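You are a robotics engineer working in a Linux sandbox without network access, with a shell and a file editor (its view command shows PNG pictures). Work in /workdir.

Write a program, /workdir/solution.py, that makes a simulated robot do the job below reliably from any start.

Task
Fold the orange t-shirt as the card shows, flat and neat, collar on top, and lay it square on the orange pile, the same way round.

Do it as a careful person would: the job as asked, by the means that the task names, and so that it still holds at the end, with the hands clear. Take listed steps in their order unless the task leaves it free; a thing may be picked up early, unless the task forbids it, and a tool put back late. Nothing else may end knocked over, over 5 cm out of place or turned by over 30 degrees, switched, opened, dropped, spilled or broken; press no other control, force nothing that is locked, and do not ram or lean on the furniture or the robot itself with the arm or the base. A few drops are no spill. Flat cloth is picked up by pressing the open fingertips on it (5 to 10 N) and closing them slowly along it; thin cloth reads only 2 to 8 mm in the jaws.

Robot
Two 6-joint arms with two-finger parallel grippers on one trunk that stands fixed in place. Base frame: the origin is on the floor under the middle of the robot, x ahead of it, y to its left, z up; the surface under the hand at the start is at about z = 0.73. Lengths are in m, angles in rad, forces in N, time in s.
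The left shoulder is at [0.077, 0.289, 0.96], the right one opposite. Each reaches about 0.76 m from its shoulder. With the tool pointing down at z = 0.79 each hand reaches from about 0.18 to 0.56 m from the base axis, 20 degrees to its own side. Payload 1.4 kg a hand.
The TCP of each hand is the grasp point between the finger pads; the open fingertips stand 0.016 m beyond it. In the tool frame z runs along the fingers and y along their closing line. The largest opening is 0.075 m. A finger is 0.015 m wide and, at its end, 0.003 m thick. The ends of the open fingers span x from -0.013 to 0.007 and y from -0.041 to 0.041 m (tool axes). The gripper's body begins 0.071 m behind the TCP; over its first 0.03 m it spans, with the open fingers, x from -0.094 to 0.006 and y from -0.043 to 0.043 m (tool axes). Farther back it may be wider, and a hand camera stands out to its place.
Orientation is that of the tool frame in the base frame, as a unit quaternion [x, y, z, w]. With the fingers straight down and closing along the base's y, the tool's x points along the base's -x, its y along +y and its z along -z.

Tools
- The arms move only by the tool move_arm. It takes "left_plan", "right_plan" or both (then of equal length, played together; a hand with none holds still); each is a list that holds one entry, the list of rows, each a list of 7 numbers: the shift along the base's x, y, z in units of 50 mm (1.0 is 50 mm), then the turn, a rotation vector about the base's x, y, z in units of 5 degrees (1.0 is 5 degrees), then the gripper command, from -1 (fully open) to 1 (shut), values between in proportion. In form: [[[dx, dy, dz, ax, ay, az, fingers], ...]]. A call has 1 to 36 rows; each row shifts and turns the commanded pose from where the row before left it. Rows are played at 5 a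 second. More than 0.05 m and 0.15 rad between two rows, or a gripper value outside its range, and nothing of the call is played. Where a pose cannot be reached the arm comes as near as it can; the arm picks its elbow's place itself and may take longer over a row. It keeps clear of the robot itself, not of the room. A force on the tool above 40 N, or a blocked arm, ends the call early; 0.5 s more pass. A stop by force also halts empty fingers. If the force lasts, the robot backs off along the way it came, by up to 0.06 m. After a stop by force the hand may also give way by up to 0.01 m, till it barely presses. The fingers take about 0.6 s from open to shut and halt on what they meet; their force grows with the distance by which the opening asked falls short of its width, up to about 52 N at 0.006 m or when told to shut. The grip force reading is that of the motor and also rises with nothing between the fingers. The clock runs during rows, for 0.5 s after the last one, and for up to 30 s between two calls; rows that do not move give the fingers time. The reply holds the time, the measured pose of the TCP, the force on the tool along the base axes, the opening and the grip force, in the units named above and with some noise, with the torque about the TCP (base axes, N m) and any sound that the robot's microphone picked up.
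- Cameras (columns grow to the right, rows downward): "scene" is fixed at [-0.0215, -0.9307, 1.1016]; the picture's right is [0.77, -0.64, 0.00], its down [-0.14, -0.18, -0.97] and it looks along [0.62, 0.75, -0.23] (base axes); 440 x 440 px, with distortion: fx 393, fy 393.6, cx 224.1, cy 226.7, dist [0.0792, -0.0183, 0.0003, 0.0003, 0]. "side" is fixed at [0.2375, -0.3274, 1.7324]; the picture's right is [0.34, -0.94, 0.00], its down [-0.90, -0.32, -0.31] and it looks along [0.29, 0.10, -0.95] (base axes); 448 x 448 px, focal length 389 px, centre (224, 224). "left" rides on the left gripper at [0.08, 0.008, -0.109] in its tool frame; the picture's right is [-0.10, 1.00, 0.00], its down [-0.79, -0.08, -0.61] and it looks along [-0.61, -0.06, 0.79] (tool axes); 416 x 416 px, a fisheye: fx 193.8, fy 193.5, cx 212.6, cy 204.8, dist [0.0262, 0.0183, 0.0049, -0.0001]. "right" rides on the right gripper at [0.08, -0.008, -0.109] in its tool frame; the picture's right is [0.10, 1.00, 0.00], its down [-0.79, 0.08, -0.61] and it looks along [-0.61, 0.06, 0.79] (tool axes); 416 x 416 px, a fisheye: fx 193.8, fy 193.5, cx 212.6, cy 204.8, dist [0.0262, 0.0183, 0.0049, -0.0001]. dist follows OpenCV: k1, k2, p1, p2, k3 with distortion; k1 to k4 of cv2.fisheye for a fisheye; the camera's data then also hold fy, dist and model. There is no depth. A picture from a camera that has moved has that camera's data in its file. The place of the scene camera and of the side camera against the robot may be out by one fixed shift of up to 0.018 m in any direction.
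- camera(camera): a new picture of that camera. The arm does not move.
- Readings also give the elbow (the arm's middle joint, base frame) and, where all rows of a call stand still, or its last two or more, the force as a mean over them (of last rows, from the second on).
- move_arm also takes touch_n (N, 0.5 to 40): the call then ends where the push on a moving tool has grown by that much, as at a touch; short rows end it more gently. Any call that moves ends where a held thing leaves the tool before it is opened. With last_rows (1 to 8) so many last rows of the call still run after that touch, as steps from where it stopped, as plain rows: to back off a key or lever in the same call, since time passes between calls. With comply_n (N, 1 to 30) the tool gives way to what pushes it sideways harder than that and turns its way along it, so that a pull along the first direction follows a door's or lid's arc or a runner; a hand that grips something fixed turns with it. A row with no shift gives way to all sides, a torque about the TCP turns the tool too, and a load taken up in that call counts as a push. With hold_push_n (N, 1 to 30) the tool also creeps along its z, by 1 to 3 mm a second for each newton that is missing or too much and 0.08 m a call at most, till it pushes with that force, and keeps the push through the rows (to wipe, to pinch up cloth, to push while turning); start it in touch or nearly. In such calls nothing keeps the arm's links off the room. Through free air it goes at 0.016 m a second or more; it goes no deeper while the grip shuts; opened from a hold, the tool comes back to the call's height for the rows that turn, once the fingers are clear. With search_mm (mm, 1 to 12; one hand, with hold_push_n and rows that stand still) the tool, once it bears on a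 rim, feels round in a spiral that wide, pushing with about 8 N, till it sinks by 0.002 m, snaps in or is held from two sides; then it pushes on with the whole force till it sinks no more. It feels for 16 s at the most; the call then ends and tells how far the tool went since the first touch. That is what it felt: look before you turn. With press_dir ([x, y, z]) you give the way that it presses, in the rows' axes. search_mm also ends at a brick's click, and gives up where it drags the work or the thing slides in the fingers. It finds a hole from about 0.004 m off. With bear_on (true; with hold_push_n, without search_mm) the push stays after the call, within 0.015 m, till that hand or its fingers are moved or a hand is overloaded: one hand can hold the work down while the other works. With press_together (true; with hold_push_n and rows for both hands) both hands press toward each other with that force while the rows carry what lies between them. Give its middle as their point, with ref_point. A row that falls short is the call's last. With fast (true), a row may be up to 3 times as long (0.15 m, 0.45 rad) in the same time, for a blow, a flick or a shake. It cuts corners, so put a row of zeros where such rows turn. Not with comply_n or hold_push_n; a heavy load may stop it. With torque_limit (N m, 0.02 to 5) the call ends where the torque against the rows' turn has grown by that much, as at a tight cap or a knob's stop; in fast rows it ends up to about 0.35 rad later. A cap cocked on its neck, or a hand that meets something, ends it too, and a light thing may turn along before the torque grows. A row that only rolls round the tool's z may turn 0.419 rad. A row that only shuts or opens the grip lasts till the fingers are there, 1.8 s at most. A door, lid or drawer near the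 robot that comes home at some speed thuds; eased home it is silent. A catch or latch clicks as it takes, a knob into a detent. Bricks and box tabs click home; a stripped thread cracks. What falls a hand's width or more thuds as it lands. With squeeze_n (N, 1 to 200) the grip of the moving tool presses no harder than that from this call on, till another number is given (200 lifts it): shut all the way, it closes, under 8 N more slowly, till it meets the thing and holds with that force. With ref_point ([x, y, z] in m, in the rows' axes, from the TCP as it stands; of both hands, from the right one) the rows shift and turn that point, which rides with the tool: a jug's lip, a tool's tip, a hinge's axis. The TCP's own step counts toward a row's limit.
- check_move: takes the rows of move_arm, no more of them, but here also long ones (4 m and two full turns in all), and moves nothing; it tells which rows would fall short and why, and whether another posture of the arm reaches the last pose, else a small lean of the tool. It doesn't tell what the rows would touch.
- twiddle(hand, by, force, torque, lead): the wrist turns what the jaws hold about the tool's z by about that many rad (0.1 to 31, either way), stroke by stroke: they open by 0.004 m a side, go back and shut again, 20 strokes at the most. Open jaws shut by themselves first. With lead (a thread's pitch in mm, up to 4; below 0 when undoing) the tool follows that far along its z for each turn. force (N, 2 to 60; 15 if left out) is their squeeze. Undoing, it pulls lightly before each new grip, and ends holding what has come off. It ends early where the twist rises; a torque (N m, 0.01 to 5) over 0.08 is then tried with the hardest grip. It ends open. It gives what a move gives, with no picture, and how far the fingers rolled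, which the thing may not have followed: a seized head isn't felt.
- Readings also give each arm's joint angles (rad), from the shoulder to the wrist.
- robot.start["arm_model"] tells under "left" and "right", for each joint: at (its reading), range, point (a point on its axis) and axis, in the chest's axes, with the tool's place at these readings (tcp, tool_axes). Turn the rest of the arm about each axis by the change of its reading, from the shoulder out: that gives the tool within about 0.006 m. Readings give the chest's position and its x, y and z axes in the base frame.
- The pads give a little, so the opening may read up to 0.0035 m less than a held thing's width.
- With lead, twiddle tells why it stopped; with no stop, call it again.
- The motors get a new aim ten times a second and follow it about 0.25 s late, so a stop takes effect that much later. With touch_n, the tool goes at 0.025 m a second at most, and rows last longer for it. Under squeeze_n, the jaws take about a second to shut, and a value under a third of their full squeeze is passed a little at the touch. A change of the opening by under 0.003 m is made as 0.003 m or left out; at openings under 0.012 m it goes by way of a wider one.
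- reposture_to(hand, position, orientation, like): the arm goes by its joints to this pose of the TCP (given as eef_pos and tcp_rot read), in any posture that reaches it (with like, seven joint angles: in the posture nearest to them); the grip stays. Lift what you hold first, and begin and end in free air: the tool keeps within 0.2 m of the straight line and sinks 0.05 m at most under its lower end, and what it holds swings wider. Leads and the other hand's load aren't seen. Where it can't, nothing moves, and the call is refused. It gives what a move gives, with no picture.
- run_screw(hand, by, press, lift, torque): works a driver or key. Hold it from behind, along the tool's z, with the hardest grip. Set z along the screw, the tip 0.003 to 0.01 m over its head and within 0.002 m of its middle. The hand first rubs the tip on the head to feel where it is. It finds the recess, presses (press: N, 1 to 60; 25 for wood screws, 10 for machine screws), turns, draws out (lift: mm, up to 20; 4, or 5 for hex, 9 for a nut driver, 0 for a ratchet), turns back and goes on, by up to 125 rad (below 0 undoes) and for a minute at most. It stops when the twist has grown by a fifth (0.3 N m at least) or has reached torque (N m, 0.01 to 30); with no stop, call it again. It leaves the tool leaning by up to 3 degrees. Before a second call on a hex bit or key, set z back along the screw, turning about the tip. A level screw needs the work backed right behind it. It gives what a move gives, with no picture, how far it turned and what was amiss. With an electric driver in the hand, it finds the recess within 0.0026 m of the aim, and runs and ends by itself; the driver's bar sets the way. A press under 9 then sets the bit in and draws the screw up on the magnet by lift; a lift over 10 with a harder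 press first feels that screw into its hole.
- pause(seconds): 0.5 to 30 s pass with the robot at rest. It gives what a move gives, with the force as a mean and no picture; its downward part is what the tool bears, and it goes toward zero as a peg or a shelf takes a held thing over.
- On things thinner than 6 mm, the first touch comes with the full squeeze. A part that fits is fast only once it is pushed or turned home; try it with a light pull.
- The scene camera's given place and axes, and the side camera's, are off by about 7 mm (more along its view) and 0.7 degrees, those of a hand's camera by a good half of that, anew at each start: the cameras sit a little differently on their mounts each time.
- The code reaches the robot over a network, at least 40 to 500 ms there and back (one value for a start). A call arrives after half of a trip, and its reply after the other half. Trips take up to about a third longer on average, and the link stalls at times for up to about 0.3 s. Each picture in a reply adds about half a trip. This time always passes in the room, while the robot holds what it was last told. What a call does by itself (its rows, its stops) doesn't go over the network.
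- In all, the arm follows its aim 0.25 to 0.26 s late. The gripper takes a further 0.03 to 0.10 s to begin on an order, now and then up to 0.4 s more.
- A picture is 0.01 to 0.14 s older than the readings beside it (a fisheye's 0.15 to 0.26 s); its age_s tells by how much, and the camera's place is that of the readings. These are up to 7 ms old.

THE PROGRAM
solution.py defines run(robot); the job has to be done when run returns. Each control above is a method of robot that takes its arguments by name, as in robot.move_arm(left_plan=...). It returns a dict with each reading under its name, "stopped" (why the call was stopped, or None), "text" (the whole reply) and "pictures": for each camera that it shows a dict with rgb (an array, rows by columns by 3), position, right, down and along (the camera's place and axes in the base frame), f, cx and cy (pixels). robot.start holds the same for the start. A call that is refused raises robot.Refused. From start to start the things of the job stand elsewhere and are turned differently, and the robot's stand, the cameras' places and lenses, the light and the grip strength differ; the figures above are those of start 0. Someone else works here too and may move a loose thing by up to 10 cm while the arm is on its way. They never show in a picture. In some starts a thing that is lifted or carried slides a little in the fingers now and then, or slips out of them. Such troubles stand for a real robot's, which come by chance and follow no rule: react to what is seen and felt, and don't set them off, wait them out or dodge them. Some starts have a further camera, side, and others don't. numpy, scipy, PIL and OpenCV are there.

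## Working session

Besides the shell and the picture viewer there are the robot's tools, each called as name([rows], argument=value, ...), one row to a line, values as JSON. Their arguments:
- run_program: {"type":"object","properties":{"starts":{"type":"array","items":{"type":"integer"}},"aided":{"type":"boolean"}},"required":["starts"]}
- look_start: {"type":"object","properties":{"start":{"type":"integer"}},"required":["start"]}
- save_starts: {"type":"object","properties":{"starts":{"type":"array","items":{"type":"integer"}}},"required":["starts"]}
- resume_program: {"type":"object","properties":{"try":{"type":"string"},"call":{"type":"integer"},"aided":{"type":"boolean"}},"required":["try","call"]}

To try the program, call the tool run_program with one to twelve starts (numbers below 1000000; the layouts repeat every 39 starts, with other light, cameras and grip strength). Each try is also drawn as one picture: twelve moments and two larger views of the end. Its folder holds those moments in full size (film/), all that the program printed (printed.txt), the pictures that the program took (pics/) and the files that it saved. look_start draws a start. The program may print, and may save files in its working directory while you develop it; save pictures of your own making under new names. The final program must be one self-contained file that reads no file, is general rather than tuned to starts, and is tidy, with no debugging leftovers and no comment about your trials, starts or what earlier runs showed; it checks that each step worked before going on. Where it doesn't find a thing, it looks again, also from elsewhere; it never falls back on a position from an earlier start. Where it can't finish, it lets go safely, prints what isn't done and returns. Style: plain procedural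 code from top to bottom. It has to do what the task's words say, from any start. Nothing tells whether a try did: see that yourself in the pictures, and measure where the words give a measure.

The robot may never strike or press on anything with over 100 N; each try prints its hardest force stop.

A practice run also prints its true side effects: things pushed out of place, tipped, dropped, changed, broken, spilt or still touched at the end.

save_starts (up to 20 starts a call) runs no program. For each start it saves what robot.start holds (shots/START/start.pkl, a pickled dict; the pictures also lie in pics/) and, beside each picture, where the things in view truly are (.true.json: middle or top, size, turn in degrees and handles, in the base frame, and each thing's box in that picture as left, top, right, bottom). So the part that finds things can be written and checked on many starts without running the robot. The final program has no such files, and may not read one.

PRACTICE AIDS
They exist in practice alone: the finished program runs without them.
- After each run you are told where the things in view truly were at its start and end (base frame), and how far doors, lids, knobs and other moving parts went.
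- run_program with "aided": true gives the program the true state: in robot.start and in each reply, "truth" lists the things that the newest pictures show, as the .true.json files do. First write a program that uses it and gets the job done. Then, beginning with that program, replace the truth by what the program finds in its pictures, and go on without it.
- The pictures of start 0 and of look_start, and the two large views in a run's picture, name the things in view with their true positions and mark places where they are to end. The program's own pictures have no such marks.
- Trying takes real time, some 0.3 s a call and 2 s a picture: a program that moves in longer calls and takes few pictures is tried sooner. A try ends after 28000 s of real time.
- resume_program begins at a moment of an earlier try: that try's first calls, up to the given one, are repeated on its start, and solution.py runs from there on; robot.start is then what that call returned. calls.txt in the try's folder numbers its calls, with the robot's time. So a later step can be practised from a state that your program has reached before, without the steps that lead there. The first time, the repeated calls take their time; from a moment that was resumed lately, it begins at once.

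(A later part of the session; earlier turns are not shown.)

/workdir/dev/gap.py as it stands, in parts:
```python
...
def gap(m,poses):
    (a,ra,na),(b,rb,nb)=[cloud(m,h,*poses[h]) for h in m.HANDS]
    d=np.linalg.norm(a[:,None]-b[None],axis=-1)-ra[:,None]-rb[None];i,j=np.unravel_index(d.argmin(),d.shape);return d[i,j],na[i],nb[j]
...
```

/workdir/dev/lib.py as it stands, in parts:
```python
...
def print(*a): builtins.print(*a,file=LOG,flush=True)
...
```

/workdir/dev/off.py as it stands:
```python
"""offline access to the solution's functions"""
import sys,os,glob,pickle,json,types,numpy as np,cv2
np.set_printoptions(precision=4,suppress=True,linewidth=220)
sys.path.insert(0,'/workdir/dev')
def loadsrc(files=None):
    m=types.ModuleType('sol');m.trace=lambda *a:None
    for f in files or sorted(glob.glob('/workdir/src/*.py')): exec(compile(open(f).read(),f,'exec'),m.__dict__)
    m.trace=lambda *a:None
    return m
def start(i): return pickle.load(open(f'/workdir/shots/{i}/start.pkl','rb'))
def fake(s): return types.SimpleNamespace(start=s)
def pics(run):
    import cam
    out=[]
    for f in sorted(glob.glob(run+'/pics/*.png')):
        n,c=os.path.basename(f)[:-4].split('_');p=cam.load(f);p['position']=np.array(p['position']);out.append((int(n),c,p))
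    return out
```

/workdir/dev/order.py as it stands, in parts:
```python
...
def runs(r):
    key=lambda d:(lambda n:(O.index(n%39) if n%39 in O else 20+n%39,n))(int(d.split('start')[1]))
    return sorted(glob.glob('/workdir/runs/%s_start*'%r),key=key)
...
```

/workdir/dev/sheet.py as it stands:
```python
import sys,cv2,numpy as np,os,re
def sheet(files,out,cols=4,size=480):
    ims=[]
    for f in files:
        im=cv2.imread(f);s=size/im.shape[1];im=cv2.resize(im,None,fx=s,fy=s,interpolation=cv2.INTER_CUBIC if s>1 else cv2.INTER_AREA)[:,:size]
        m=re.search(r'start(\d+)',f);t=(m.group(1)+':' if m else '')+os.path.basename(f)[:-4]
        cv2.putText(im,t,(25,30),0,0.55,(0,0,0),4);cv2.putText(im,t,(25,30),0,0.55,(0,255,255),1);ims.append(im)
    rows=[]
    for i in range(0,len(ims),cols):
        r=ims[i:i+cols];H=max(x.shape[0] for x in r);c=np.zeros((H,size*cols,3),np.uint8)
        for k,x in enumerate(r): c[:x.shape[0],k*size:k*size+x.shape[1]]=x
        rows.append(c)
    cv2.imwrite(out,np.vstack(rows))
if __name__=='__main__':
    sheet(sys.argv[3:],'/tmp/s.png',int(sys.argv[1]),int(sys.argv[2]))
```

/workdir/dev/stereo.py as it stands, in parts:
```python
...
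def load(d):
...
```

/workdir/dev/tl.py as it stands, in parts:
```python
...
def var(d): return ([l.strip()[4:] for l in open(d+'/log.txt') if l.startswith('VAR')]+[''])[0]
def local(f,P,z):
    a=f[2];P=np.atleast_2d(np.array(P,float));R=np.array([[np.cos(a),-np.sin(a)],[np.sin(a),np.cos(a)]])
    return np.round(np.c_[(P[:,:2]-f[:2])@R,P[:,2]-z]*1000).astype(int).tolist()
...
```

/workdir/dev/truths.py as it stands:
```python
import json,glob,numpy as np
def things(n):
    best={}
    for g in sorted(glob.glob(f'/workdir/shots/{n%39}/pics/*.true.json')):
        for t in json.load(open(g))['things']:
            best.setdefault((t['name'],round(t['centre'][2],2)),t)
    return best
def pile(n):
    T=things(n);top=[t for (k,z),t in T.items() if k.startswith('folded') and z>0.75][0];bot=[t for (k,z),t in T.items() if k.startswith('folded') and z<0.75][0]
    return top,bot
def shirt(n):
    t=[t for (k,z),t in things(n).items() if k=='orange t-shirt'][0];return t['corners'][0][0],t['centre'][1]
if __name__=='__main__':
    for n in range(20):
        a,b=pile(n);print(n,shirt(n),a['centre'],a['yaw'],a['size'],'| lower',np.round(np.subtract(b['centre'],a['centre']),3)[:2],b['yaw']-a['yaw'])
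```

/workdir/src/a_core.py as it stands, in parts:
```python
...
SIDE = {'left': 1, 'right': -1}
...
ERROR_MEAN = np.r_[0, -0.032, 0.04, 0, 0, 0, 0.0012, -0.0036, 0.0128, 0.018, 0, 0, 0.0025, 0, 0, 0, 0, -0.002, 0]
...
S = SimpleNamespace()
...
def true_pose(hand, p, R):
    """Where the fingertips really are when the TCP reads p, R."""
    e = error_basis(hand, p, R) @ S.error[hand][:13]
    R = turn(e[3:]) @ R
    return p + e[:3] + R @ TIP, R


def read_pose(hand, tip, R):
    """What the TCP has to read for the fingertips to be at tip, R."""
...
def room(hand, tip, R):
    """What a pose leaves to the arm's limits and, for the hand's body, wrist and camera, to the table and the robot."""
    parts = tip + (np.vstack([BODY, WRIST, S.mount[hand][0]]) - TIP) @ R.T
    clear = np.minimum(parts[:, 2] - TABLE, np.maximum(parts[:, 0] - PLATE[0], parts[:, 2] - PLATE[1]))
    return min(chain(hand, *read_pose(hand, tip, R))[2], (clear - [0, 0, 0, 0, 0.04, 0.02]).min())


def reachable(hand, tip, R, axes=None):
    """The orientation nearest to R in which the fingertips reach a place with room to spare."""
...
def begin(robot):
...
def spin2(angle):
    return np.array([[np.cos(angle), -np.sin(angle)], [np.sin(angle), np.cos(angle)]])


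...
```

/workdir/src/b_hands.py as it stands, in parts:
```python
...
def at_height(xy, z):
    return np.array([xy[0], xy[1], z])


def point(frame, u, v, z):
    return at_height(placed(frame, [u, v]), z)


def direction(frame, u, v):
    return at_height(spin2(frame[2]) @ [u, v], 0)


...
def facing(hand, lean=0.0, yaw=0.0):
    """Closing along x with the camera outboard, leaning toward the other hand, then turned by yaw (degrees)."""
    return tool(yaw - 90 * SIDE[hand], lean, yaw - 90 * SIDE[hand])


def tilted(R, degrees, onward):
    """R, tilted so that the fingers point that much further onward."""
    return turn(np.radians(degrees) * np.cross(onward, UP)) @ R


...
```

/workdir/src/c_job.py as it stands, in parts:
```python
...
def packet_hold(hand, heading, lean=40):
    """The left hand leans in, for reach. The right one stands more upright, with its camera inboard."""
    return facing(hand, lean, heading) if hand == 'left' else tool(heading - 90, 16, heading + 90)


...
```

```bash
cd /workdir && cat > dev/edge.py <<'E'
import sys;sys.path.insert(0,'/workdir/dev')
from stereo import *
from scipy.spatial.transform import Rotation as Rot
for run,n,h,t0,t1 in(('023',133,'right',187,202),('023',117,'right',258,271),('023',136,'right',193,203),('023',126,'right',190,202),('023',132,'right',188,200),('023',131,'right',215,240),('022',94,'left',0,999)):
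    d=f'runs/{run}_start{n}';m,_=load(d);print(n)
    R=pickle.load(open(d+'/rec.pkl','rb'))
    for aim,r in (R[-5:] if n==94 else R):
        if t0<r['time']<t1:
            p,Q=m.true_pose(h,np.array(r[h+'_eef_pos']),Rot.from_quat(r[h+'_tcp_rot']).as_matrix())
            E=np.array([[0.165,y,0.89] for y in np.arange(-0.4,0.4,0.002)]);L=(E-p)@Q+m.TIP
            s=[L[np.abs(L[:,0]-x).argmin()] for x in(-0.09,-0.044,0)]
            print('  t %.1f tip'%r['time'],p,'z',Q[:,2],'Fz %.0f w %.3f'%(r[h+'_force'][2],r[h+'_grip_width']),'edge',*np.round(np.array(s)*1000).astype(int),'j',np.round(r[h+'_joint angles'],2))
E
python3 dev/edge.py
```

```text
133
  t 188.0 tip [ 0.2799 -0.1002  0.8167] z [-0.4236  0.5927 -0.685 ] Fz 2 w 0.075 edge [ -90 -123  -40] [ -44 -130   -6] [   0 -138   28] j [0.24 0.56 0.   2.14 0.84 0.84 1.94]
  t 190.1 tip [ 0.2807 -0.0966  0.766 ] z [-0.4386  0.6149 -0.6554] Fz 13 w 0.074 edge [ -90 -154  -89] [ -44 -160  -53] [  -1 -166  -19] j [0.23 0.76 0.   2.12 0.69 0.8  1.92]
  t 191.3 tip [ 0.2801 -0.0963  0.766 ] z [-0.439   0.6165 -0.6536] Fz 16 w 0.074 edge [ -90 -154  -90] [ -45 -160  -54] [   1 -166  -18] j [0.24 0.76 0.   2.12 0.69 0.8  1.92]
  t 193.6 tip [ 0.2866 -0.093   0.767 ] z [-0.52    0.6092 -0.5987] Fz 21 w 0.074 edge [ -89 -159  -50] [ -44 -167  -15] [   0 -174   20] j [0.24 0.85 0.   1.98 0.87 0.79 1.94]
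  t 201.8 tip [ 0.2861 -0.0975  0.7412] z [-0.518   0.5594 -0.6471] Fz 9 w 0.000 edge [ -89 -171  -68] [ -44 -182  -37] [   0 -191   -7] j [0.25 0.89 0.   1.98 0.8  0.85 1.99]
117
  t 258.2 tip [ 0.284  -0.0963  0.8157] z [-0.4748  0.619  -0.6256] Fz 2 w 0.067 edge [ -90 -125  -22] [ -44 -133   15] [  -1 -141   50] j [0.21 0.68 0.   2.   1.05 0.8  1.94]
  t 262.4 tip [ 0.2808 -0.0927  0.7681] z [-0.5526  0.6136 -0.5641] Fz 8 w 0.067 edge [ -90 -153  -40] [ -43 -162   -3] [   0 -171   31] j [0.22 0.91 0.   1.9  1.06 0.78 1.94]
  t 264.1 tip [ 0.2812 -0.0914  0.7677] z [-0.551   0.6222 -0.5561] Fz 11 w 0.067 edge [ -91 -154  -41] [ -45 -163   -3] [   0 -171   33] j [0.22 0.91 0.   1.9  1.05 0.76 1.94]
  t 266.8 tip [ 0.281  -0.0884  0.7655] z [-0.5261  0.6255 -0.5762] Fz 20 w 0.066 edge [ -89 -154  -50] [ -43 -164  -12] [  -1 -172   23] j [0.23 0.89 0.   1.94 0.98 0.76 1.97]
  t 270.3 tip [ 0.2843 -0.0933  0.7408] z [-0.5137  0.5825 -0.6299] Fz 10 w 0.000 edge [ -90 -170  -70] [ -44 -181  -36] [   0 -191   -3] j [0.23 0.93 0.   1.93 0.9  0.82 2.01]
136
  t 193.2 tip [ 0.282  -0.1101  0.8109] z [-0.1593  0.7652 -0.6238] Fz 2 w 0.075 edge [ -90 -119 -145] [ -45 -127  -90] [   0 -134  -36] j [0.07 0.52 0.   2.42 0.39 0.65 1.93]
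  t 196.2 tip [ 0.26   -0.1102  0.7672] z [-0.0188  0.7543 -0.6563] Fz 6 w 0.075 edge [ -89  -85 -256] [ -44  -92 -203] [   0  -99 -152] j [ 0.1   0.64  0.    2.65 -0.21  0.68  1.96]
  t 197.5 tip [ 0.2817 -0.1089  0.7599] z [ 0.0119  0.7274 -0.6861] Fz 2 w 0.075 edge [ -89 -102 -257] [ -45 -108 -209] [   0 -115 -161] j [ 0.11  0.66  0.    2.59 -0.22  0.73  1.96]
  t 200.5 tip [ 0.2781 -0.1087  0.7502] z [ 0.0626  0.698  -0.7134] Fz 38 w 0.075 edge [ -89  -87 -268] [ -44  -94 -223] [   0 -101 -180] j [ 0.14  0.67  0.    2.65 -0.38  0.78  2.  ]
  t 202.6 tip [ 0.2835 -0.1093  0.7493] z [ 0.0797  0.6868 -0.7225] Fz 15 w 0.021 edge [ -90  -86 -265] [ -44  -95 -221] [   0 -104 -178] j [ 0.14  0.67  0.    2.65 -0.4   0.8   2.03]
126
  t 192.0 tip [ 0.2785 -0.1087  0.7556] z [-0.0875  0.6818 -0.7263] Fz 14 w 0.068 edge [ -91 -115 -216] [ -44 -123 -172] [   0 -130 -130] j [ 0.15  0.6   0.    2.6  -0.14  0.8   1.94]
  t 193.2 tip [ 0.2794 -0.1085  0.7555] z [-0.0843  0.6807 -0.7277] Fz 20 w 0.068 edge [ -90 -114 -215] [ -44 -123 -171] [   1 -131 -129] j [ 0.15  0.6   0.    2.6  -0.15  0.8   1.94]
  t 195.9 tip [ 0.2758 -0.109   0.7445] z [-0.0171  0.6477 -0.7617] Fz 36 w 0.067 edge [ -90  -99 -235] [ -44 -107 -195] [  -1 -115 -157] j [ 0.18  0.61  0.    2.67 -0.34  0.87  1.98]
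132
  t 190.5 tip [ 0.316  -0.4332  0.9856] z [ 0.0467 -0.035  -0.9983] Fz 1 w 0.075 edge [  39 -155  103] [  39 -155  103] [  39 -155  103] j [-0.62  0.13  0.    1.61  1.37  1.56  0.94]
  t 193.0 tip [ 0.2937 -0.132   0.9262] z [-0.0219  0.2578 -0.966 ] Fz 0 w 0.075 edge [ -89 -131   31] [ -45 -130   42] [  -1 -128   54] j [ 0.31 -0.04  0.    2.09  1.05  1.3   1.84]
  t 195.4 tip [ 0.2984 -0.1283  0.8147] z [ 0.093   0.2681 -0.9589] Fz 2 w 0.069 edge [ -90 -125 -101] [ -44 -125  -88] [   1 -126  -76] j [0.34 0.11 0.   2.47 0.4  1.33 1.91]
  t 197.2 tip [ 0.2958 -0.1298  0.7481] z [ 0.0896  0.2677 -0.9593] Fz 2 w 0.069 edge [ -91 -117 -169] [ -44 -117 -157] [   0 -117 -144] j [0.33 0.37 0.   2.55 0.06 1.33 1.89]
  t 198.3 tip [ 0.2963 -0.1297  0.748 ] z [ 0.0962  0.2717 -0.9576] Fz 1 w 0.069 edge [ -90 -117 -171] [ -44 -116 -158] [   1 -116 -145] j [0.33 0.37 0.   2.55 0.05 1.33 1.89]
131
  t 216.2 tip [ 0.277  -0.1155  0.9285] z [-0.1199  0.4934 -0.8615] Fz 2 w 0.075 edge [-90 -99  30] [ -44 -102   55] [   1 -106   81] j [0.22 0.02 0.   2.16 1.06 1.01 1.88]
  t 218.8 tip [ 0.2788 -0.11    0.8113] z [-0.0884  0.6168 -0.7821] Fz 3 w 0.068 edge [ -90 -110 -127] [ -45 -116  -91] [   0 -123  -55] j [0.18 0.35 0.   2.47 0.37 0.87 1.92]
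  t 221.3 tip [ 0.2777 -0.1068  0.7492] z [-0.0852  0.6365 -0.7666] Fz 3 w 0.068 edge [ -90 -115 -212] [ -45 -122 -173] [   0 -128 -137] j [0.18 0.64 0.   2.48 0.05 0.85 1.92]
  t 222.5 tip [ 0.2826 -0.1065  0.7499] z [-0.076   0.6299 -0.7729] Fz -2 w 0.068 edge [ -89 -119 -209] [ -43 -125 -171] [   0 -132 -136] j [0.18 0.63 0.   2.47 0.05 0.86 1.92]
  t 224.7 tip [ 0.289  -0.1032  0.7459] z [-0.0826  0.6196 -0.7805] Fz 16 w 0.067 edge [ -90 -128 -209] [ -44 -133 -173] [   1 -139 -138] j [0.19 0.66 0.   2.43 0.07 0.87 1.92]
  t 237.6 tip [ 0.2978 -0.1031  0.7403] z [-0.0582  0.6046 -0.7944] Fz 9 w 0.005 edge [ -90 -130 -213] [ -44 -138 -178] [   0 -145 -144] j [0.2  0.67 0.   2.42 0.04 0.9  1.96]
  t 239.4 tip [ 0.2933 -0.1035  0.7548] z [-0.0635  0.6065 -0.7926] Fz -1 w 0.005 edge [ -91 -126 -197] [ -43 -133 -161] [   1 -140 -127] j [0.2  0.6  0.   2.44 0.09 0.89 1.94]
94
  t 228.7 tip [0.3016 0.1682 0.8777] z [ 0.393  -0.4848 -0.7813] Fz -0 w 0.075 edge [ -90 -253   68] [ -44 -208   32] [   0 -165   -2] j [ 0.41 -0.53  0.    2.62  0.3   1.29 -0.43]
  t 229.9 tip [0.2575 0.1137 0.8213] z [ 0.4749 -0.4628 -0.7485] Fz 16 w 0.075 edge [ -91 -156  -13] [ -44 -108  -48] [ -1 -63 -80] j [ 0.94 -0.46  0.    2.87 -0.13  1.7  -0.03]
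  t 231.7 tip [0.2602 0.1154 0.8216] z [ 0.493  -0.4496 -0.7448] Fz 18 w 0.066 edge [ -90 -162  -15] [ -44 -113  -49] [  1 -64 -82] j [ 0.94 -0.46  0.    2.88 -0.13  1.72 -0.01]
  t 232.6 tip [0.2602 0.1154 0.8216] z [ 0.493  -0.4497 -0.7448] Fz 18 w 0.066 edge [ -90 -162  -15] [ -44 -113  -49] [  0 -64 -82] j [ 0.94 -0.46  0.    2.88 -0.13  1.72 -0.01]
  t 234.1 tip [0.2608 0.1161 0.8197] z [ 0.4873 -0.4427 -0.7527] Fz 15 w 0.069 edge [ -90 -164  -17] [ -44 -114  -51] [  0 -66 -83] j [ 0.93 -0.44  0.    2.87 -0.14  1.71 -0.01]
```

```bash
cd /workdir && ls runs/023_start133/film; python3 - <<'E'
import cv2,glob,numpy as np
fs=['runs/023_start133/film/'+f for f in sorted(__import__('os').listdir('runs/023_start133/film'))[-4:]]
ims=[cv2.imread(f) for f in fs];print(ims[0].shape)
a=cv2.imread('runs/023_start125/film/11_355s.png');b=cv2.imread('runs/023_start125/film/07_167s.png')
ims=[cv2.resize(i[100:340,60:300],None,fx=2.5,fy=2.5,interpolation=cv2.INTER_CUBIC) for i in ims]+[cv2.resize(i[40:280,140:380],None,fx=2.5,fy=2.5,interpolation=cv2.INTER_CUBIC) for i in(a,b)]
ims=[(255*(i/255.)**0.6).astype(np.uint8) for i in ims]
cv2.imwrite('/tmp/a.png',np.vstack([np.hstack(ims[:3]),np.hstack(ims[3:])]))
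E
```

```text
00_0s.png
01_19s.png
02_40s.png
03_52s.png
04_76s.png
05_95s.png
06_115s.png
07_131s.png
08_168s.png
09_194s.png
10_245s.png
11_274s.png
(400, 640, 3)
```

View /tmp/a.png

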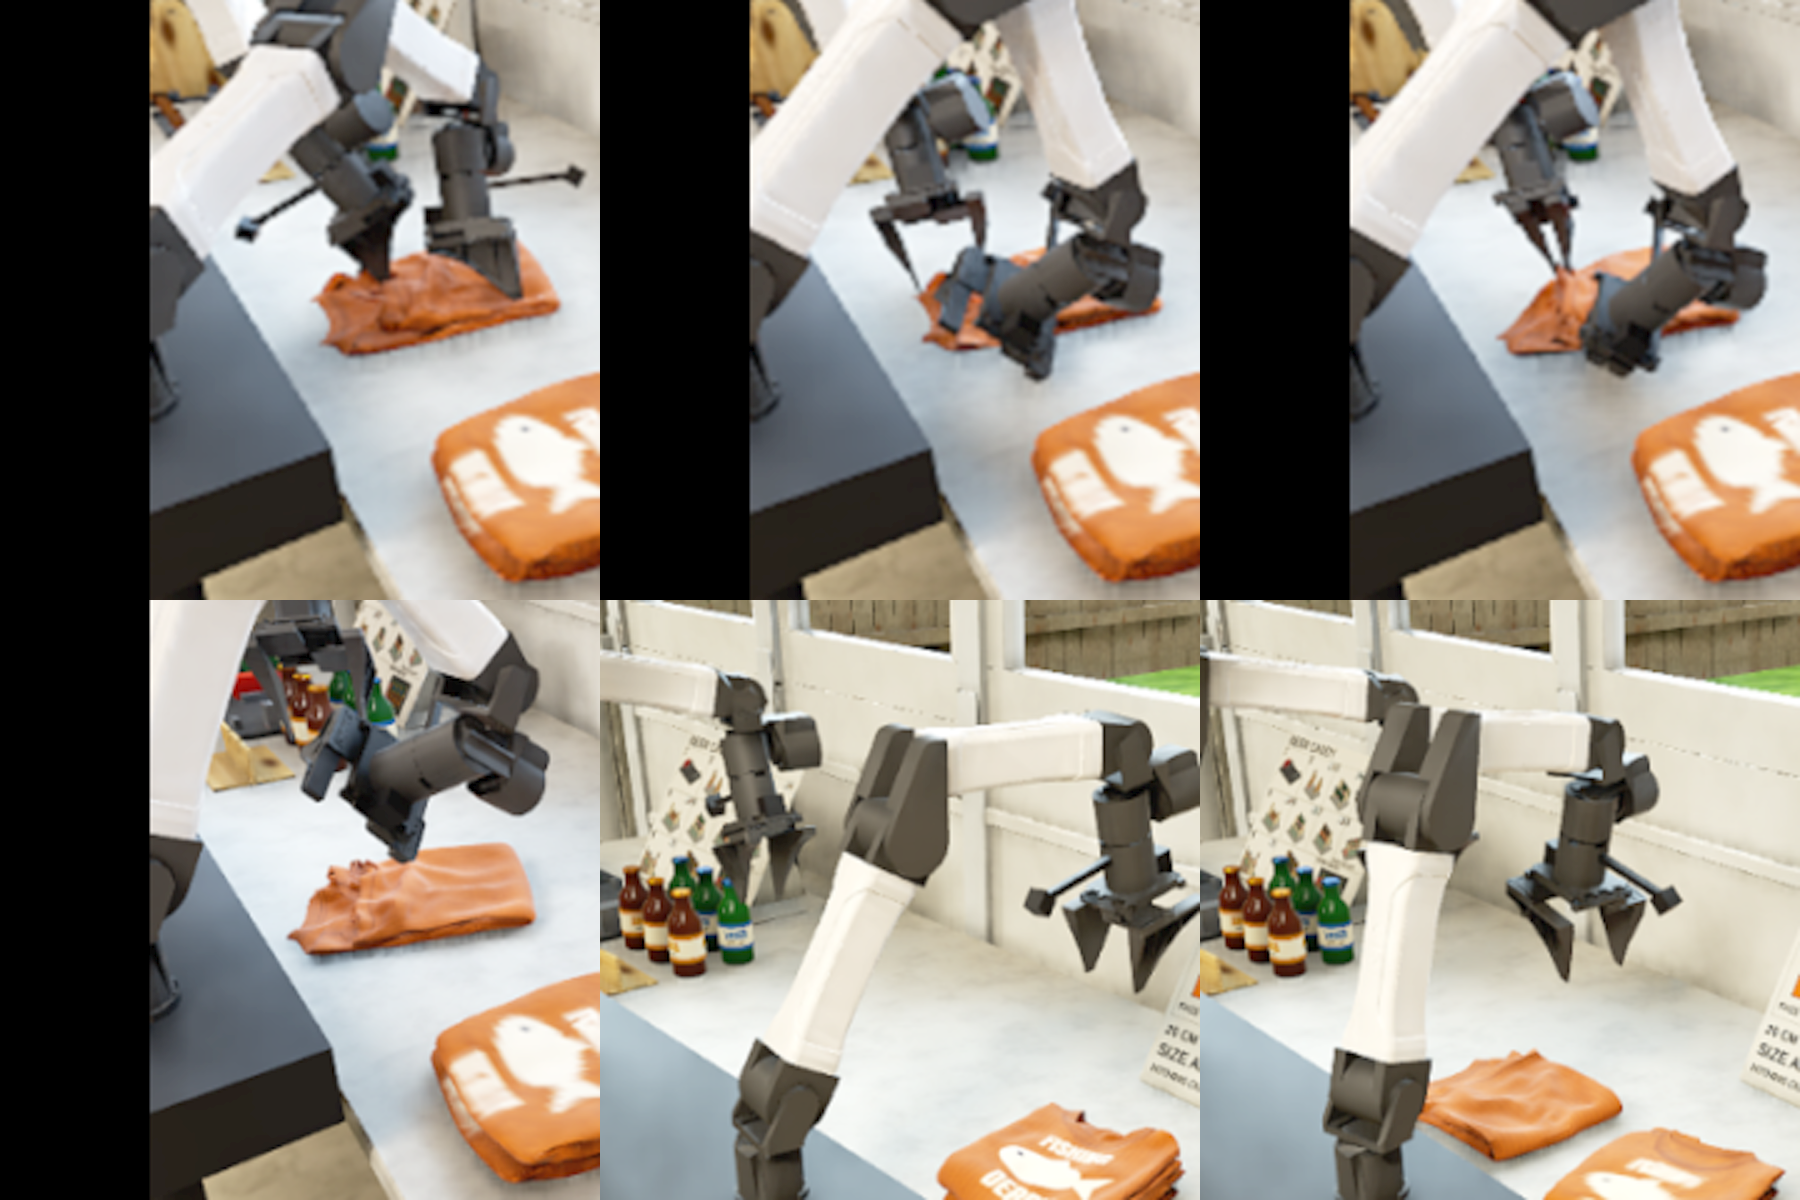

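```bash
cd /workdir && cat > dev/pick.py <<'E'
import sys;sys.path.insert(0,'/workdir/dev')
from off import *
import gap as GAP
m=loadsrc();m.begin(fake(start(0)))
for h in m.HANDS: m.S.error[h]=m.ERROR_MEAN.copy()
for lane in(-0.08,-0.05,0,0.05):
  for x in(0.39,0.42,0.45,0.48):
    s='lane %.2f x %.2f '%(lane,x)
    for hd in(-5,0,5,10,15,20,25,30):
        f=np.array([x,lane,np.radians(hd)]);r={};P={}
        for h in m.HANDS:
            rr=[]
            for u,z,t in((-0.1,0.737,6),(-0.1,0.817,6),(-0.09,0.8,0),(-0.06,0.88,0),(-0.01,1.0,0)):
                tip=m.point(f,u,0.075*m.SIDE[h],z);R=m.tilted(m.packet_hold(h,hd),t,m.direction(f,1,0));rr.append(m.room(h,tip,R))
                if z==0.737: P[h]=m.read_pose(h,tip,R)
            r[h]=min(rr)
        s+='| %3d %3d '%(r['left']*1000,r['right']*1000)
    print(s,GAP.gap(m,P))
E
python3 dev/pick.py
```

```text
lane -0.08 x 0.39 |  33  15 |  33  27 |  33  21 |  33  14 |  30   7 |  20   0 |  12  -9 |   4 -19  (np.float64(0.06306431230047337), np.str_('rail'), np.str_('cam'))
lane -0.08 x 0.42 |  33  20 |  33  23 |  33  15 |  33   7 |  33  -1 |  33 -12 |  33 -24 |  33 -40  (np.float64(0.06301557772182527), np.str_('rail'), np.str_('cam'))
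lane -0.08 x 0.45 |  24  24 |  33  15 |  33   6 |  33  -3 |  33 -16 |  33 -32 |  33 -64 |  33 -65  (np.float64(0.06304364547989415), np.str_('rail'), np.str_('cam'))
lane -0.08 x 0.48 |   2  15 |  16   5 |  29  -7 |  33 -22 |  33 -52 |  33 -59 |  33 -61 |  33 -62  (np.float64(0.06312738071368501), np.str_('rail'), np.str_('cam'))
lane -0.05 x 0.39 |  33  -4 |  33  18 |  33  25 |  33  17 |  30  10 |  20   1 |  12  -7 |   4 -18  (np.float64(0.06198133715749192), np.str_('rail'), np.str_('cam'))
lane -0.05 x 0.42 |  33   2 |  33  25 |  33  18 |  33   9 |  33   0 |  33 -10 |  33 -24 |  33 -43  (np.float64(0.06207421094786972), np.str_('rail'), np.str_('cam'))
lane -0.05 x 0.45 |  32   8 |  33  18 |  33   8 |  33  -2 |  33 -15 |  33 -33 |  33 -61 |  33 -62  (np.float64(0.06223417630502162), np.str_('rail'), np.str_('cam'))
lane -0.05 x 0.48 |   9  13 |  24   7 |  33  -5 |  33 -22 |  33 -55 |  33 -56 |  33 -58 |  33 -59  (np.float64(0.06243793424747175), np.str_('rail'), np.str_('cam'))
lane 0.00 x 0.39 |  33 -33 |  33 -10 |  33  12 |  33  21 |  30  12 |  20   3 |  12  -7 |   4 -21  (np.float64(0.06020787151695857), np.str_('rail'), np.str_('cam'))
lane 0.00 x 0.42 |  33 -23 |  33  -1 |  33  20 |  33  11 |  33   0 |  33 -11 |  33 -28 |  33 -60  (np.float64(0.06057546549737122), np.str_('rail'), np.str_('cam'))
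lane 0.00 x 0.45 |  31 -15 |  33   5 |  33  10 |  33  -2 |  33 -17 |  33 -46 |  33 -55 |  33 -57  (np.float64(0.06098487423793687), np.str_('rail'), np.str_('cam'))
lane 0.00 x 0.48 |  13  -8 |  33   7 |  33  -7 |  33 -29 |  33 -49 |  33 -51 |  33 -52 |  33 -54  (np.float64(0.061407790736059106), np.str_('rail'), np.str_('cam'))
lane 0.05 x 0.39 |  33 -55 |  33 -33 |  33 -11 |  33  10 |  30  12 |  20   0 |  12 -13 |   4 -32  (np.float64(0.05868700690172189), np.str_('rail'), np.str_('cam'))
lane 0.05 x 0.42 |  30 -45 |  33 -23 |  33  -2 |  33  10 |  33  -2 |  33 -19 |  33 -52 |  33 -53  (np.float64(0.059367242132725415), np.str_('rail'), np.str_('cam'))
lane 0.05 x 0.45 |  19 -36 |  33 -15 |  33   5 |  33  -7 |  33 -33 |  33 -47 |  33 -49 |  33 -50  (np.float64(0.06004186276264052), np.str_('rail'), np.str_('cam'))
lane 0.05 x 0.48 |   3 -28 |  25  -8 |  33 -17 |  33 -41 |  33 -43 |  33 -44 |  33 -50 |  33 -65  (np.float64(0.060681848676193945), np.str_('rail'), np.str_('cam'))
```

```bash
cd /workdir && sed -i 's/((-0.1,0.737,6),(-0.1,0.817,6),(-0.09,0.8,0),(-0.06,0.88,0),(-0.01,1.0,0))/((-0.1,0.737,6),(-0.1,0.817,6),(-0.09,0.8,0))/' dev/pick.py && python3 dev/pick.py | cut -c1-100; python3 - <<'E'
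import sys;sys.path.insert(0,'/workdir/dev')
from off import *
s=start(0);print(s['arm_model']['right']['range'])
E
```

```text
lane -0.08 x 0.39 |  33  15 |  33  38 |  33  60 |  33  62 |  30  62 |  20  62 |  12  62 |   4  62  (
lane -0.08 x 0.42 |  33  20 |  33  43 |  33  62 |  33  62 |  33  62 |  33  62 |  33  62 |  33  62  (
lane -0.08 x 0.45 |  33  25 |  33  46 |  33  62 |  33  62 |  33  62 |  33  62 |  33  62 |  33  62  (
lane -0.08 x 0.48 |  33  28 |  33  49 |  33  62 |  33  62 |  33  62 |  33  62 |  33  62 |  33  62  (
lane -0.05 x 0.39 |  33  -4 |  33  18 |  33  41 |  33  62 |  30  62 |  20  62 |  12  62 |   4  62  (
lane -0.05 x 0.42 |  33   2 |  33  25 |  33  46 |  33  62 |  33  62 |  33  62 |  33  62 |  33  62  (
lane -0.05 x 0.45 |  33   8 |  33  30 |  33  50 |  33  62 |  33  62 |  33  62 |  33  62 |  33  62  (
lane -0.05 x 0.48 |  33  13 |  33  34 |  33  53 |  33  62 |  33  62 |  33  62 |  33  62 |  33  62  (
lane 0.00 x 0.39 |  33 -33 |  33 -10 |  33  12 |  33  34 |  30  54 |  20  62 |  12  62 |   4  62  (n
lane 0.00 x 0.42 |  33 -23 |  33  -1 |  33  20 |  33  40 |  33  60 |  33  62 |  33  62 |  33  62  (n
lane 0.00 x 0.45 |  33 -15 |  33   5 |  33  26 |  33  46 |  33  62 |  33  62 |  33  62 |  33  62  (n
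lane 0.00 x 0.48 |  33  -8 |  33  11 |  33  31 |  33  50 |  33  62 |  33  62 |  33  62 |  33  62  (n
lane 0.05 x 0.39 |  33 -55 |  33 -33 |  33 -11 |  33  10 |  30  30 |  20  50 |  12  62 |   4  62  (n
lane 0.05 x 0.42 |  33 -45 |  33 -23 |  33  -2 |  33  18 |  33  38 |  33  57 |  33  62 |  33  62  (n
lane 0.05 x 0.45 |  33 -36 |  33 -15 |  33   5 |  33  24 |  33  44 |  33  62 |  33  62 |  33  62  (n
lane 0.05 x 0.48 |  33 -28 |  33  -8 |  33  11 |  33  30 |  33  49 |  33  62 |  33  62 |  33  62  (n
[[-2.58309, 3.01942], [-1.53589, 2.05949], [0.0, 0.0], [0.03491, 3.05433], [-1.53589, 1.53589], [0.03491, 3.10669], [-2.05949, 2.05949]]
```

```bash
cd /workdir && python3 - <<'E'
import pickle,glob,re,collections
seen=collections.Counter();ex={}
for d in sorted(glob.glob('runs/02[0-3]_start*')):
    try: R=pickle.load(open(d+'/rec.pkl','rb'))
    except Exception: continue
    for aim,r in R:
        for l in r['text'].split('\n'):
            if re.match(r'(time|left_|right_|chest|$)',l): continue
            k=re.sub(r'[-\d.]+','#',l)[:110];seen[k]+=1;ex.setdefault(k,(d[5:],r['time'],r['stopped'],l))
for k,c in seen.most_common(30): print(c,ex[k][:2],'STOPPED' if ex[k][2] else '',ex[k][3][:520],'\n')
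E
```

```text
2083 ('020_start16', 131.3)  right joints allow a turn about the tool's z of: [4.014, -0.175] 

1771 ('020_start16', 131.3)  left joints allow a turn about the tool's z of: [0.349, -3.84] 

172 ('022_start89', 223.7)  stops so far: 1, the hardest at 40 N 

40 ('021_start16', 144.1) STOPPED stops so far: 1 

25 ('022_start94', 212.1)  right hand out of reach, approached as far as the arm can: row 13 (row 13: joint 4 at its end (1 is at the shoulder); short by 0.004 m and 0.052 rad) 

18 ('021_start16', 130.5)  right hand out of reach, approached as far as the arm can: row 9 (row 9: the arm would meet the other arm; short by 0.033 m and 0.122 rad) 

14 ('022_start94', 183.2)  left hand out of reach, approached as far as the arm can: row 2 (row 2: the arm would meet the robot's body; short by 0.024 m and 0.035 rad) 

12 ('023_start120', 206.7) STOPPED hardest press of base, trunk or arm so far: 44 N 

11 ('021_start16', 139.7)  left hand out of reach, approached as far as the arm can: row 7 (row 7: the arm would meet the other arm; short by 0.005 m and 0.0 rad) 

5 ('023_start120', 203.5) STOPPED the right forearm leant on something, up to 19 N 

4 ('021_start16', 137.4)  left hand out of reach, approached as far as the arm can: row 4 (row 4: joint 4 at its end (1 is at the shoulder); short by 0.031 m and 0.035 rad) 

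3 ('023_start136', 196.2) STOPPED stopped in row 6 (right hand): the force on the tool passed its limit at 45 N (the readings are from after the stop); the commanded pose is now the measured one 

2 ('023_start120', 237.9)  right hand out of reach, approached as far as the arm can: row 15 (row 15: joint 4, 6 at its end (1 is at the shoulder); short by 0.004 m and 0.157 rad) 

1 ('021_start16', 144.1) STOPPED stopped in row 1 (left hand): the arm was blocked (arm near the other arm); the commanded pose is now the measured one 

1 ('023_start120', 203.5) STOPPED stopped in row 9 (right hand): the arm was blocked; the commanded pose is now the measured one 

1 ('023_start120', 206.7) STOPPED stopped in row 6 (right hand): the arm was blocked (forearm on something outside); the commanded pose is now the measured one 

1 ('023_start128', 188.3) STOPPED stopped in row 1 (left hand): the arm was blocked (forearm on the other arm); the commanded pose is now the measured one 
```

```bash
cd /workdir && cat > dev/turnmap.py <<'E'
import sys;sys.path.insert(0,'/workdir/dev')
from off import *
import gap as GAP
m=loadsrc();m.begin(fake(start(0)))
for h in m.HANDS: m.S.error[h]=m.ERROR_MEAN.copy()
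x=float(sys.argv[1])
for lean in(29,35):
 for lane in(-0.05,0.05):
  print('lean',lean,'lane',lane)
  for k in(1.0,0.75,0.5):
   for off in(-15,0):
    s='  k %.2f off %3d '%(k,off)
    for a in(50,40,20,0,-20,-40,-50):
        r={};P={}
        for h,sg in m.SIDE.items():
            tip=m.at_height(np.array([x,lane])+m.spin2(np.radians(a))@[0,0.0935*sg],0.74);R=m.facing(h,lean,k*a+off);r[h]=m.room(h,tip,R)
            P[h]=m.read_pose(h,tip,m.reachable(h,tip,R))
        s+='| %3d %3d g%3d '%(r['left']*1000,r['right']*1000,GAP.gap(m,P)[0]*1000)
    print(s)
E
python3 dev/turnmap.py 0.42
```

```text
lean 29 lane -0.05
  k 1.00 off -15 |  61  23 g 77 |  61  49 g 78 |  61  62 g 79 |  61  62 g 79 |  52  62 g 78 | -14  62 g 43 | -28  50 g 10 
  k 1.00 off   0 |  61 -17 g 32 |  61   6 g 61 |  61  61 g 77 |  61  62 g 78 |  61  62 g 77 |  19  62 g 74 |  -8  62 g 55 
  k 0.75 off -15 |  61  59 g 81 |  61  62 g 81 |  61  62 g 80 |  61  62 g 79 |  61  62 g 77 |  12  62 g 71 | -11  62 g 43 
  k 0.75 off   0 |  61  16 g 70 |  61  34 g 76 |  61  62 g 77 |  61  62 g 78 |  61  62 g 77 |  33  62 g 75 |   8  62 g 72 
  k 0.50 off -15 |  61  62 g 87 |  61  62 g 85 |  61  62 g 82 |  61  62 g 79 |  61  62 g 77 |  26  62 g 75 |   4  62 g 70 
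  k 0.50 off   0 |  61  52 g 80 |  61  62 g 79 |  61  62 g 78 |  61  62 g 78 |  61  62 g 77 |  48  62 g 78 |  26  62 g 78 
lean 29 lane 0.05
  k 1.00 off -15 |  61  12 g 73 |  61  41 g 76 |  61  62 g 78 |  61  62 g 79 |  17  62 g 72 | -32  62 g 17 | -55  50 g 15 
  k 1.00 off   0 |  61  -8 g 55 |  61  19 g 74 |  61  62 g 77 |  61  62 g 78 |  61  62 g 77 |   6  62 g 61 | -17  62 g 32 
  k 0.75 off -15 |  61  30 g 79 |  61  56 g 79 |  61  62 g 80 |  61  62 g 79 |  31  62 g 77 |  -6  62 g 39 | -24  62 g 27 
  k 0.75 off   0 |  61   8 g 72 |  61  34 g 75 |  61  62 g 77 |  61  62 g 78 |  61  62 g 77 |  34  62 g 76 |  16  62 g 70 
  k 0.50 off -15 |  61  48 g 85 |  61  62 g 84 |  61  62 g 81 |  61  62 g 79 |  46  62 g 77 |  20  62 g 76 |   9  62 g 64 
  k 0.50 off   0 |  61  26 g 78 |  61  49 g 78 |  61  62 g 77 |  61  62 g 78 |  61  62 g 78 |  61  62 g 79 |  52  62 g 80 
lean 35 lane -0.05
  k 1.00 off -15 |  47  13 g 97 |  47  40 g103 |  47  48 g104 |  47  48 g105 |  44  48 g104 | -23  48 g 51 | -44  44 g 21 
  k 1.00 off   0 |  47 -27 g 50 |  47  -3 g 77 |  47  48 g103 |  47  48 g104 |  47  48 g103 |  12  48 g100 | -20  48 g 62 
  k 0.75 off -15 |  47  48 g103 |  47  48 g104 |  47  48 g105 |  47  48 g105 |  47  48 g103 |   3  48 g 93 | -24  48 g 56 
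  k 0.75 off   0 |  47   6 g 83 |  47  25 g102 |  47  48 g104 |  47  48 g104 |  47  48 g104 |  31  48 g101 |   2  48 g 96 
  k 0.50 off -15 |  47  48 g106 |  47  48 g105 |  47  48 g106 |  47  48 g105 |  47  48 g103 |  21  48 g101 |  -1  48 g 96 
  k 0.50 off   0 |  47  43 g103 |  47  48 g103 |  47  48 g104 |  47  48 g104 |  47  48 g104 |  47  48 g102 |  26  48 g102 
lean 35 lane 0.05
  k 1.00 off -15 |  47   7 g 98 |  47  41 g102 |  47  48 g104 |  47  48 g105 |   7  48 g 91 | -42  48 g 34 | -64  44 g-40 
  k 1.00 off   0 |  47 -20 g 62 |  47  12 g100 |  47  48 g103 |  47  48 g104 |  47  48 g103 |  -3  48 g 77 | -27  48 g 50 
  k 0.75 off -15 |  47  31 g102 |  47  48 g103 |  47  48 g105 |  47  48 g105 |  21  48 g103 | -17  48 g 58 | -33  48 g 42 
  k 0.75 off   0 |  47   2 g 96 |  47  31 g101 |  47  48 g104 |  47  48 g104 |  47  48 g104 |  25  48 g102 |   6  48 g 83 
  k 0.50 off -15 |  47  48 g104 |  47  48 g104 |  47  48 g105 |  47  48 g105 |  36  48 g103 |  10  48 g 92 |   0  48 g 77 
  k 0.50 off   0 |  47  26 g102 |  47  48 g102 |  47  48 g104 |  47  48 g104 |  47  48 g104 |  47  48 g103 |  43  48 g103 
```

```bash
cd /workdir && cat > dev/fin.py <<'E'
"""fin.py RUN [snap]: final corners in the pile's frame, sorted: fold left/right, far left/right"""
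import sys;sys.path.insert(0,'/workdir/dev')
from tl import *
def quad(t,fr):
    C=np.array(local(fr,t['corners'],0.771));return [C[np.argmax(C[:,0]*a+C[:,1]*b)] for a,b in((-1,1),(-1,-1),(1,1),(1,-1))]
if __name__=='__main__':
  for run in sys.argv[1].split(','):
    for d in order.runs(run):
        n=int(d.split('start')[1]);T=load(d);tp=truths.pile(n)[0];p0=np.r_[tp['centre'][:2],np.radians(tp['yaw']+90)]
        log=open(d+'/log.txt').read();w=re.findall(r"PINCH turn_over_onto_pile \['(.*)', '(.*)'\]",log)
        for k in sys.argv[2:] or ['end2']:
            t=T.get(k)
            if not t: print(n,var(d),'-');continue
            fr=t.get('pile',p0);q=quad(t,fr);nk=local(fr,t['neck'],0.771)[0];own=np.array(local(fr,t['own_corners'],0.771))
            print('%3d %-5s fold u %4d %4d v %4d %4d | far u %4d %4d v %4d %4d | neck %4d %3d %3d | top %2d | hem u %4d %4d z %3d | yaw %3d'%(n,k,q[0][0],q[1][0],q[0][1],q[1][1],q[2][0],q[3][0],q[2][1],q[3][1],*nk,round(t['top_z']*1000-771),own[0,0],own[1,0],own[:,2].min(),np.degrees(p0[2])),*( ['%.1f'%(1000*float(x)) for x in w[-1]] if w else []),'A%d'%log.count('AGAIN'),'S%d'%log.count('\nSTOP'),var(d))
E
python3 dev/fin.py 021,022,023 end2; grep -n "SKEW\|LAY_START\|LAY_END" src_022/*.py | head
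```

```text
16 {'inb': 0.02, 'ten': 0.005, 'LEN': 0.238, 'eH': 0.004, 'wH': 0.036, 'out': -0.006, 'sw': 0.015, 'diag': 70, 'dE': 35, 'lean': 25} -
 87 end2  fold u  -99 -122 v   85 -108 | far u   94   86 v   82 -112 | neck  100 -18   2 | top 36 | hem u   90   74 z   9 | yaw  13 5.1 6.7 A1 S0 flip 0 drift 0 open 0.058 pat 0
 90 end2  fold u -119 -114 v   90 -105 | far u   80   98 v  106  -92 | neck  102   9   2 | top 32 | hem u   83   68 z   8 | yaw   1 7.3 7.1 A0 S0 flip 1 drift 0 open 0.066 pat 0
 92 end2  fold u -137  -50 v  148 -103 | far u   47  108 v  184 -103 | neck  113 -19   2 | top 25 | hem u   47   58 z -39 | yaw  14 3.4 4.2 A1 S0 flip 2 drift 0 open 0.058 pat 4
 86 end2  fold u -104 -117 v   91 -112 | far u   85   89 v   88 -100 | neck   89  -4  10 | top 37 | hem u   66   78 z  10 | yaw  14 6.6 6.3 A0 S0 flip 0 drift 0.8 open 0.066 pat 4
 93 end2  fold u  -89  -67 v  159 -104 | far u   97  104 v   86  -93 | neck  103   3   2 | top 44 | hem u   64  -89 z -32 | yaw   5 4.1 4.1 A1 S0 flip 1 drift 0.8 open 0.058 pat 0
 97 end2  fold u -103 -127 v  113  -98 | far u   94   95 v  105  -95 | neck   89 -15   9 | top 34 | hem u   87   52 z   6 | yaw  -1 4.4 5.7 A0 S0 flip 2 drift 0.8 open 0.066 pat 0
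 78 end2  fold u -100 -118 v   97 -102 | far u  114  111 v   83  -95 | neck  105  -6   2 | top 32 | hem u   85  101 z   8 | yaw   2 4.1 6.5 A0 S0 flip 0 drift 0 open 0.058 pat 4
 88 end2  fold u  -79  -98 v  105  -86 | far u  133  112 v   82  -95 | neck  118 -22   1 | top 38 | hem u  107   89 z   9 | yaw   8 6.0 6.5 A0 S0 flip 1 drift 0 open 0.066 pat 4
 81 end2  fold u -109 -138 v  108  -98 | far u   92   70 v   99 -123 | neck  104  -2   3 | top 34 | hem u   93   79 z   2 | yaw  -5 4.0 4.3 A0 S0 flip 2 drift 0 open 0.058 pat 0
 89 end2  fold u -113 -141 v  116  -75 | far u  106   82 v   84  -99 | neck  101  -6   2 | top 32 | hem u   87   71 z   4 | yaw  12 7.0 7.0 A0 S0 flip 0 drift 0.8 open 0.066 pat 0
 79 end2  fold u   -4  -52 v  239  -86 | far u   -4  114 v  239  -92 | neck  108  -1   6 | top 44 | hem u   33   72 z -33 | yaw  21 3.3 4.6 A1 S0 flip 1 drift 0.8 open 0.058 pat 4
94 flip 2 drift 0.8 open 0.066 pat 4 -
126 end2  fold u  -80  -89 v  156  -24 | far u  149   99 v   60 -106 | neck  129 -32 -21 | top 44 | hem u  104  -29 z -39 | yaw  13 7.3 4.4 A0 S1 pleat 0.06 hem 0.768 len 0.241
129 end2  fold u  -97 -126 v  112  -84 | far u  125   87 v   76  -97 | neck   94  -1  33 | top 42 | hem u   97   85 z  10 | yaw   1 7.7 8.4 A1 S1 pleat 0.066 hem 0.768 len 0.241
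131 end2  fold u  -90 -135 v  182   40 | far u  122   87 v   41  -99 | neck   93 -12   2 | top 43 | hem u   82  -90 z -37 | yaw  14 4.3 4.7 A0 S0 pleat 0.06 hem 0.757 len 0.241
125 end2  fold u -102 -125 v   99  -97 | far u  112   99 v   91  -90 | neck  106   3   4 | top 35 | hem u   81   87 z  10 | yaw  14 7.5 8.0 A1 S1 pleat 0.066 hem 0.757 len 0.241
132 end2  fold u  -92 -129 v   98  -93 | far u  100   82 v   98 -109 | neck  110   2   8 | top 35 | hem u   96   74 z  10 | yaw   5 6.7 5.9 A0 S0 pleat 0.06 hem 0.768 len 0.237
136 pleat 0.066 hem 0.768 len 0.237 -
117 pleat 0.06 hem 0.757 len 0.237 -
127 end2  fold u -102 -114 v  120  -65 | far u  107  101 v  109  -78 | neck  106   2  19 | top 38 | hem u  109   95 z   8 | yaw   8 6.1 7.8 A0 S0 pleat 0.066 hem 0.757 len 0.237
120 pleat 0.06 hem 0.768 len 0.241 -
128 pleat 0.066 hem 0.768 len 0.241 -
118 pleat 0.06 hem 0.757 len 0.241 -
133 pleat 0.066 hem 0.757 len 0.241 -
src_022/a_core.py:47:LAY_START, LAY_END, LAY_HEIGHT, SKEW = -0.13, 0.07, PILE_TOP + 0.023, 0.014
src_022/c_job.py:109:    return next((v for v in np.arange(0.076, 0.088, 0.002) if left_reaches(LAY_END, v, LAY_HEIGHT, 0.006)), 0.088)
src_022/c_job.py:180:    midway = (start + np.r_[placed(S.pile, [LAY_START, 0]), S.pile[2]]) / 2
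src_022/c_job.py:189:        return np.array([LAY_START + t * (LAY_END - LAY_START + s * SKEW / 2), aside + s * half + t * shift,
src_022/c_job.py:190:                         LAY_HEIGHT + rise * (hang - LAY_HEIGHT + s * SKEW / 2)])
src_022/c_job.py:193:                  if left_reaches(LAY_END + SKEW / 2, aside + half + d, LAY_HEIGHT)), 0.01)
src_022/c_job.py:209:    let_go(onward, 0.05, 0.112 - LAY_END)
```

```bash
cd /workdir && python3 dev/sheet.py 4 440 $(for n in 125 132 127 129; do ls runs/023_start$n/v*_laid_right.jpg; done) $(for n in 125 132 127 129; do ls runs/023_start$n/v*_carry_scene.jpg; done)
```

```text
(no output)
```

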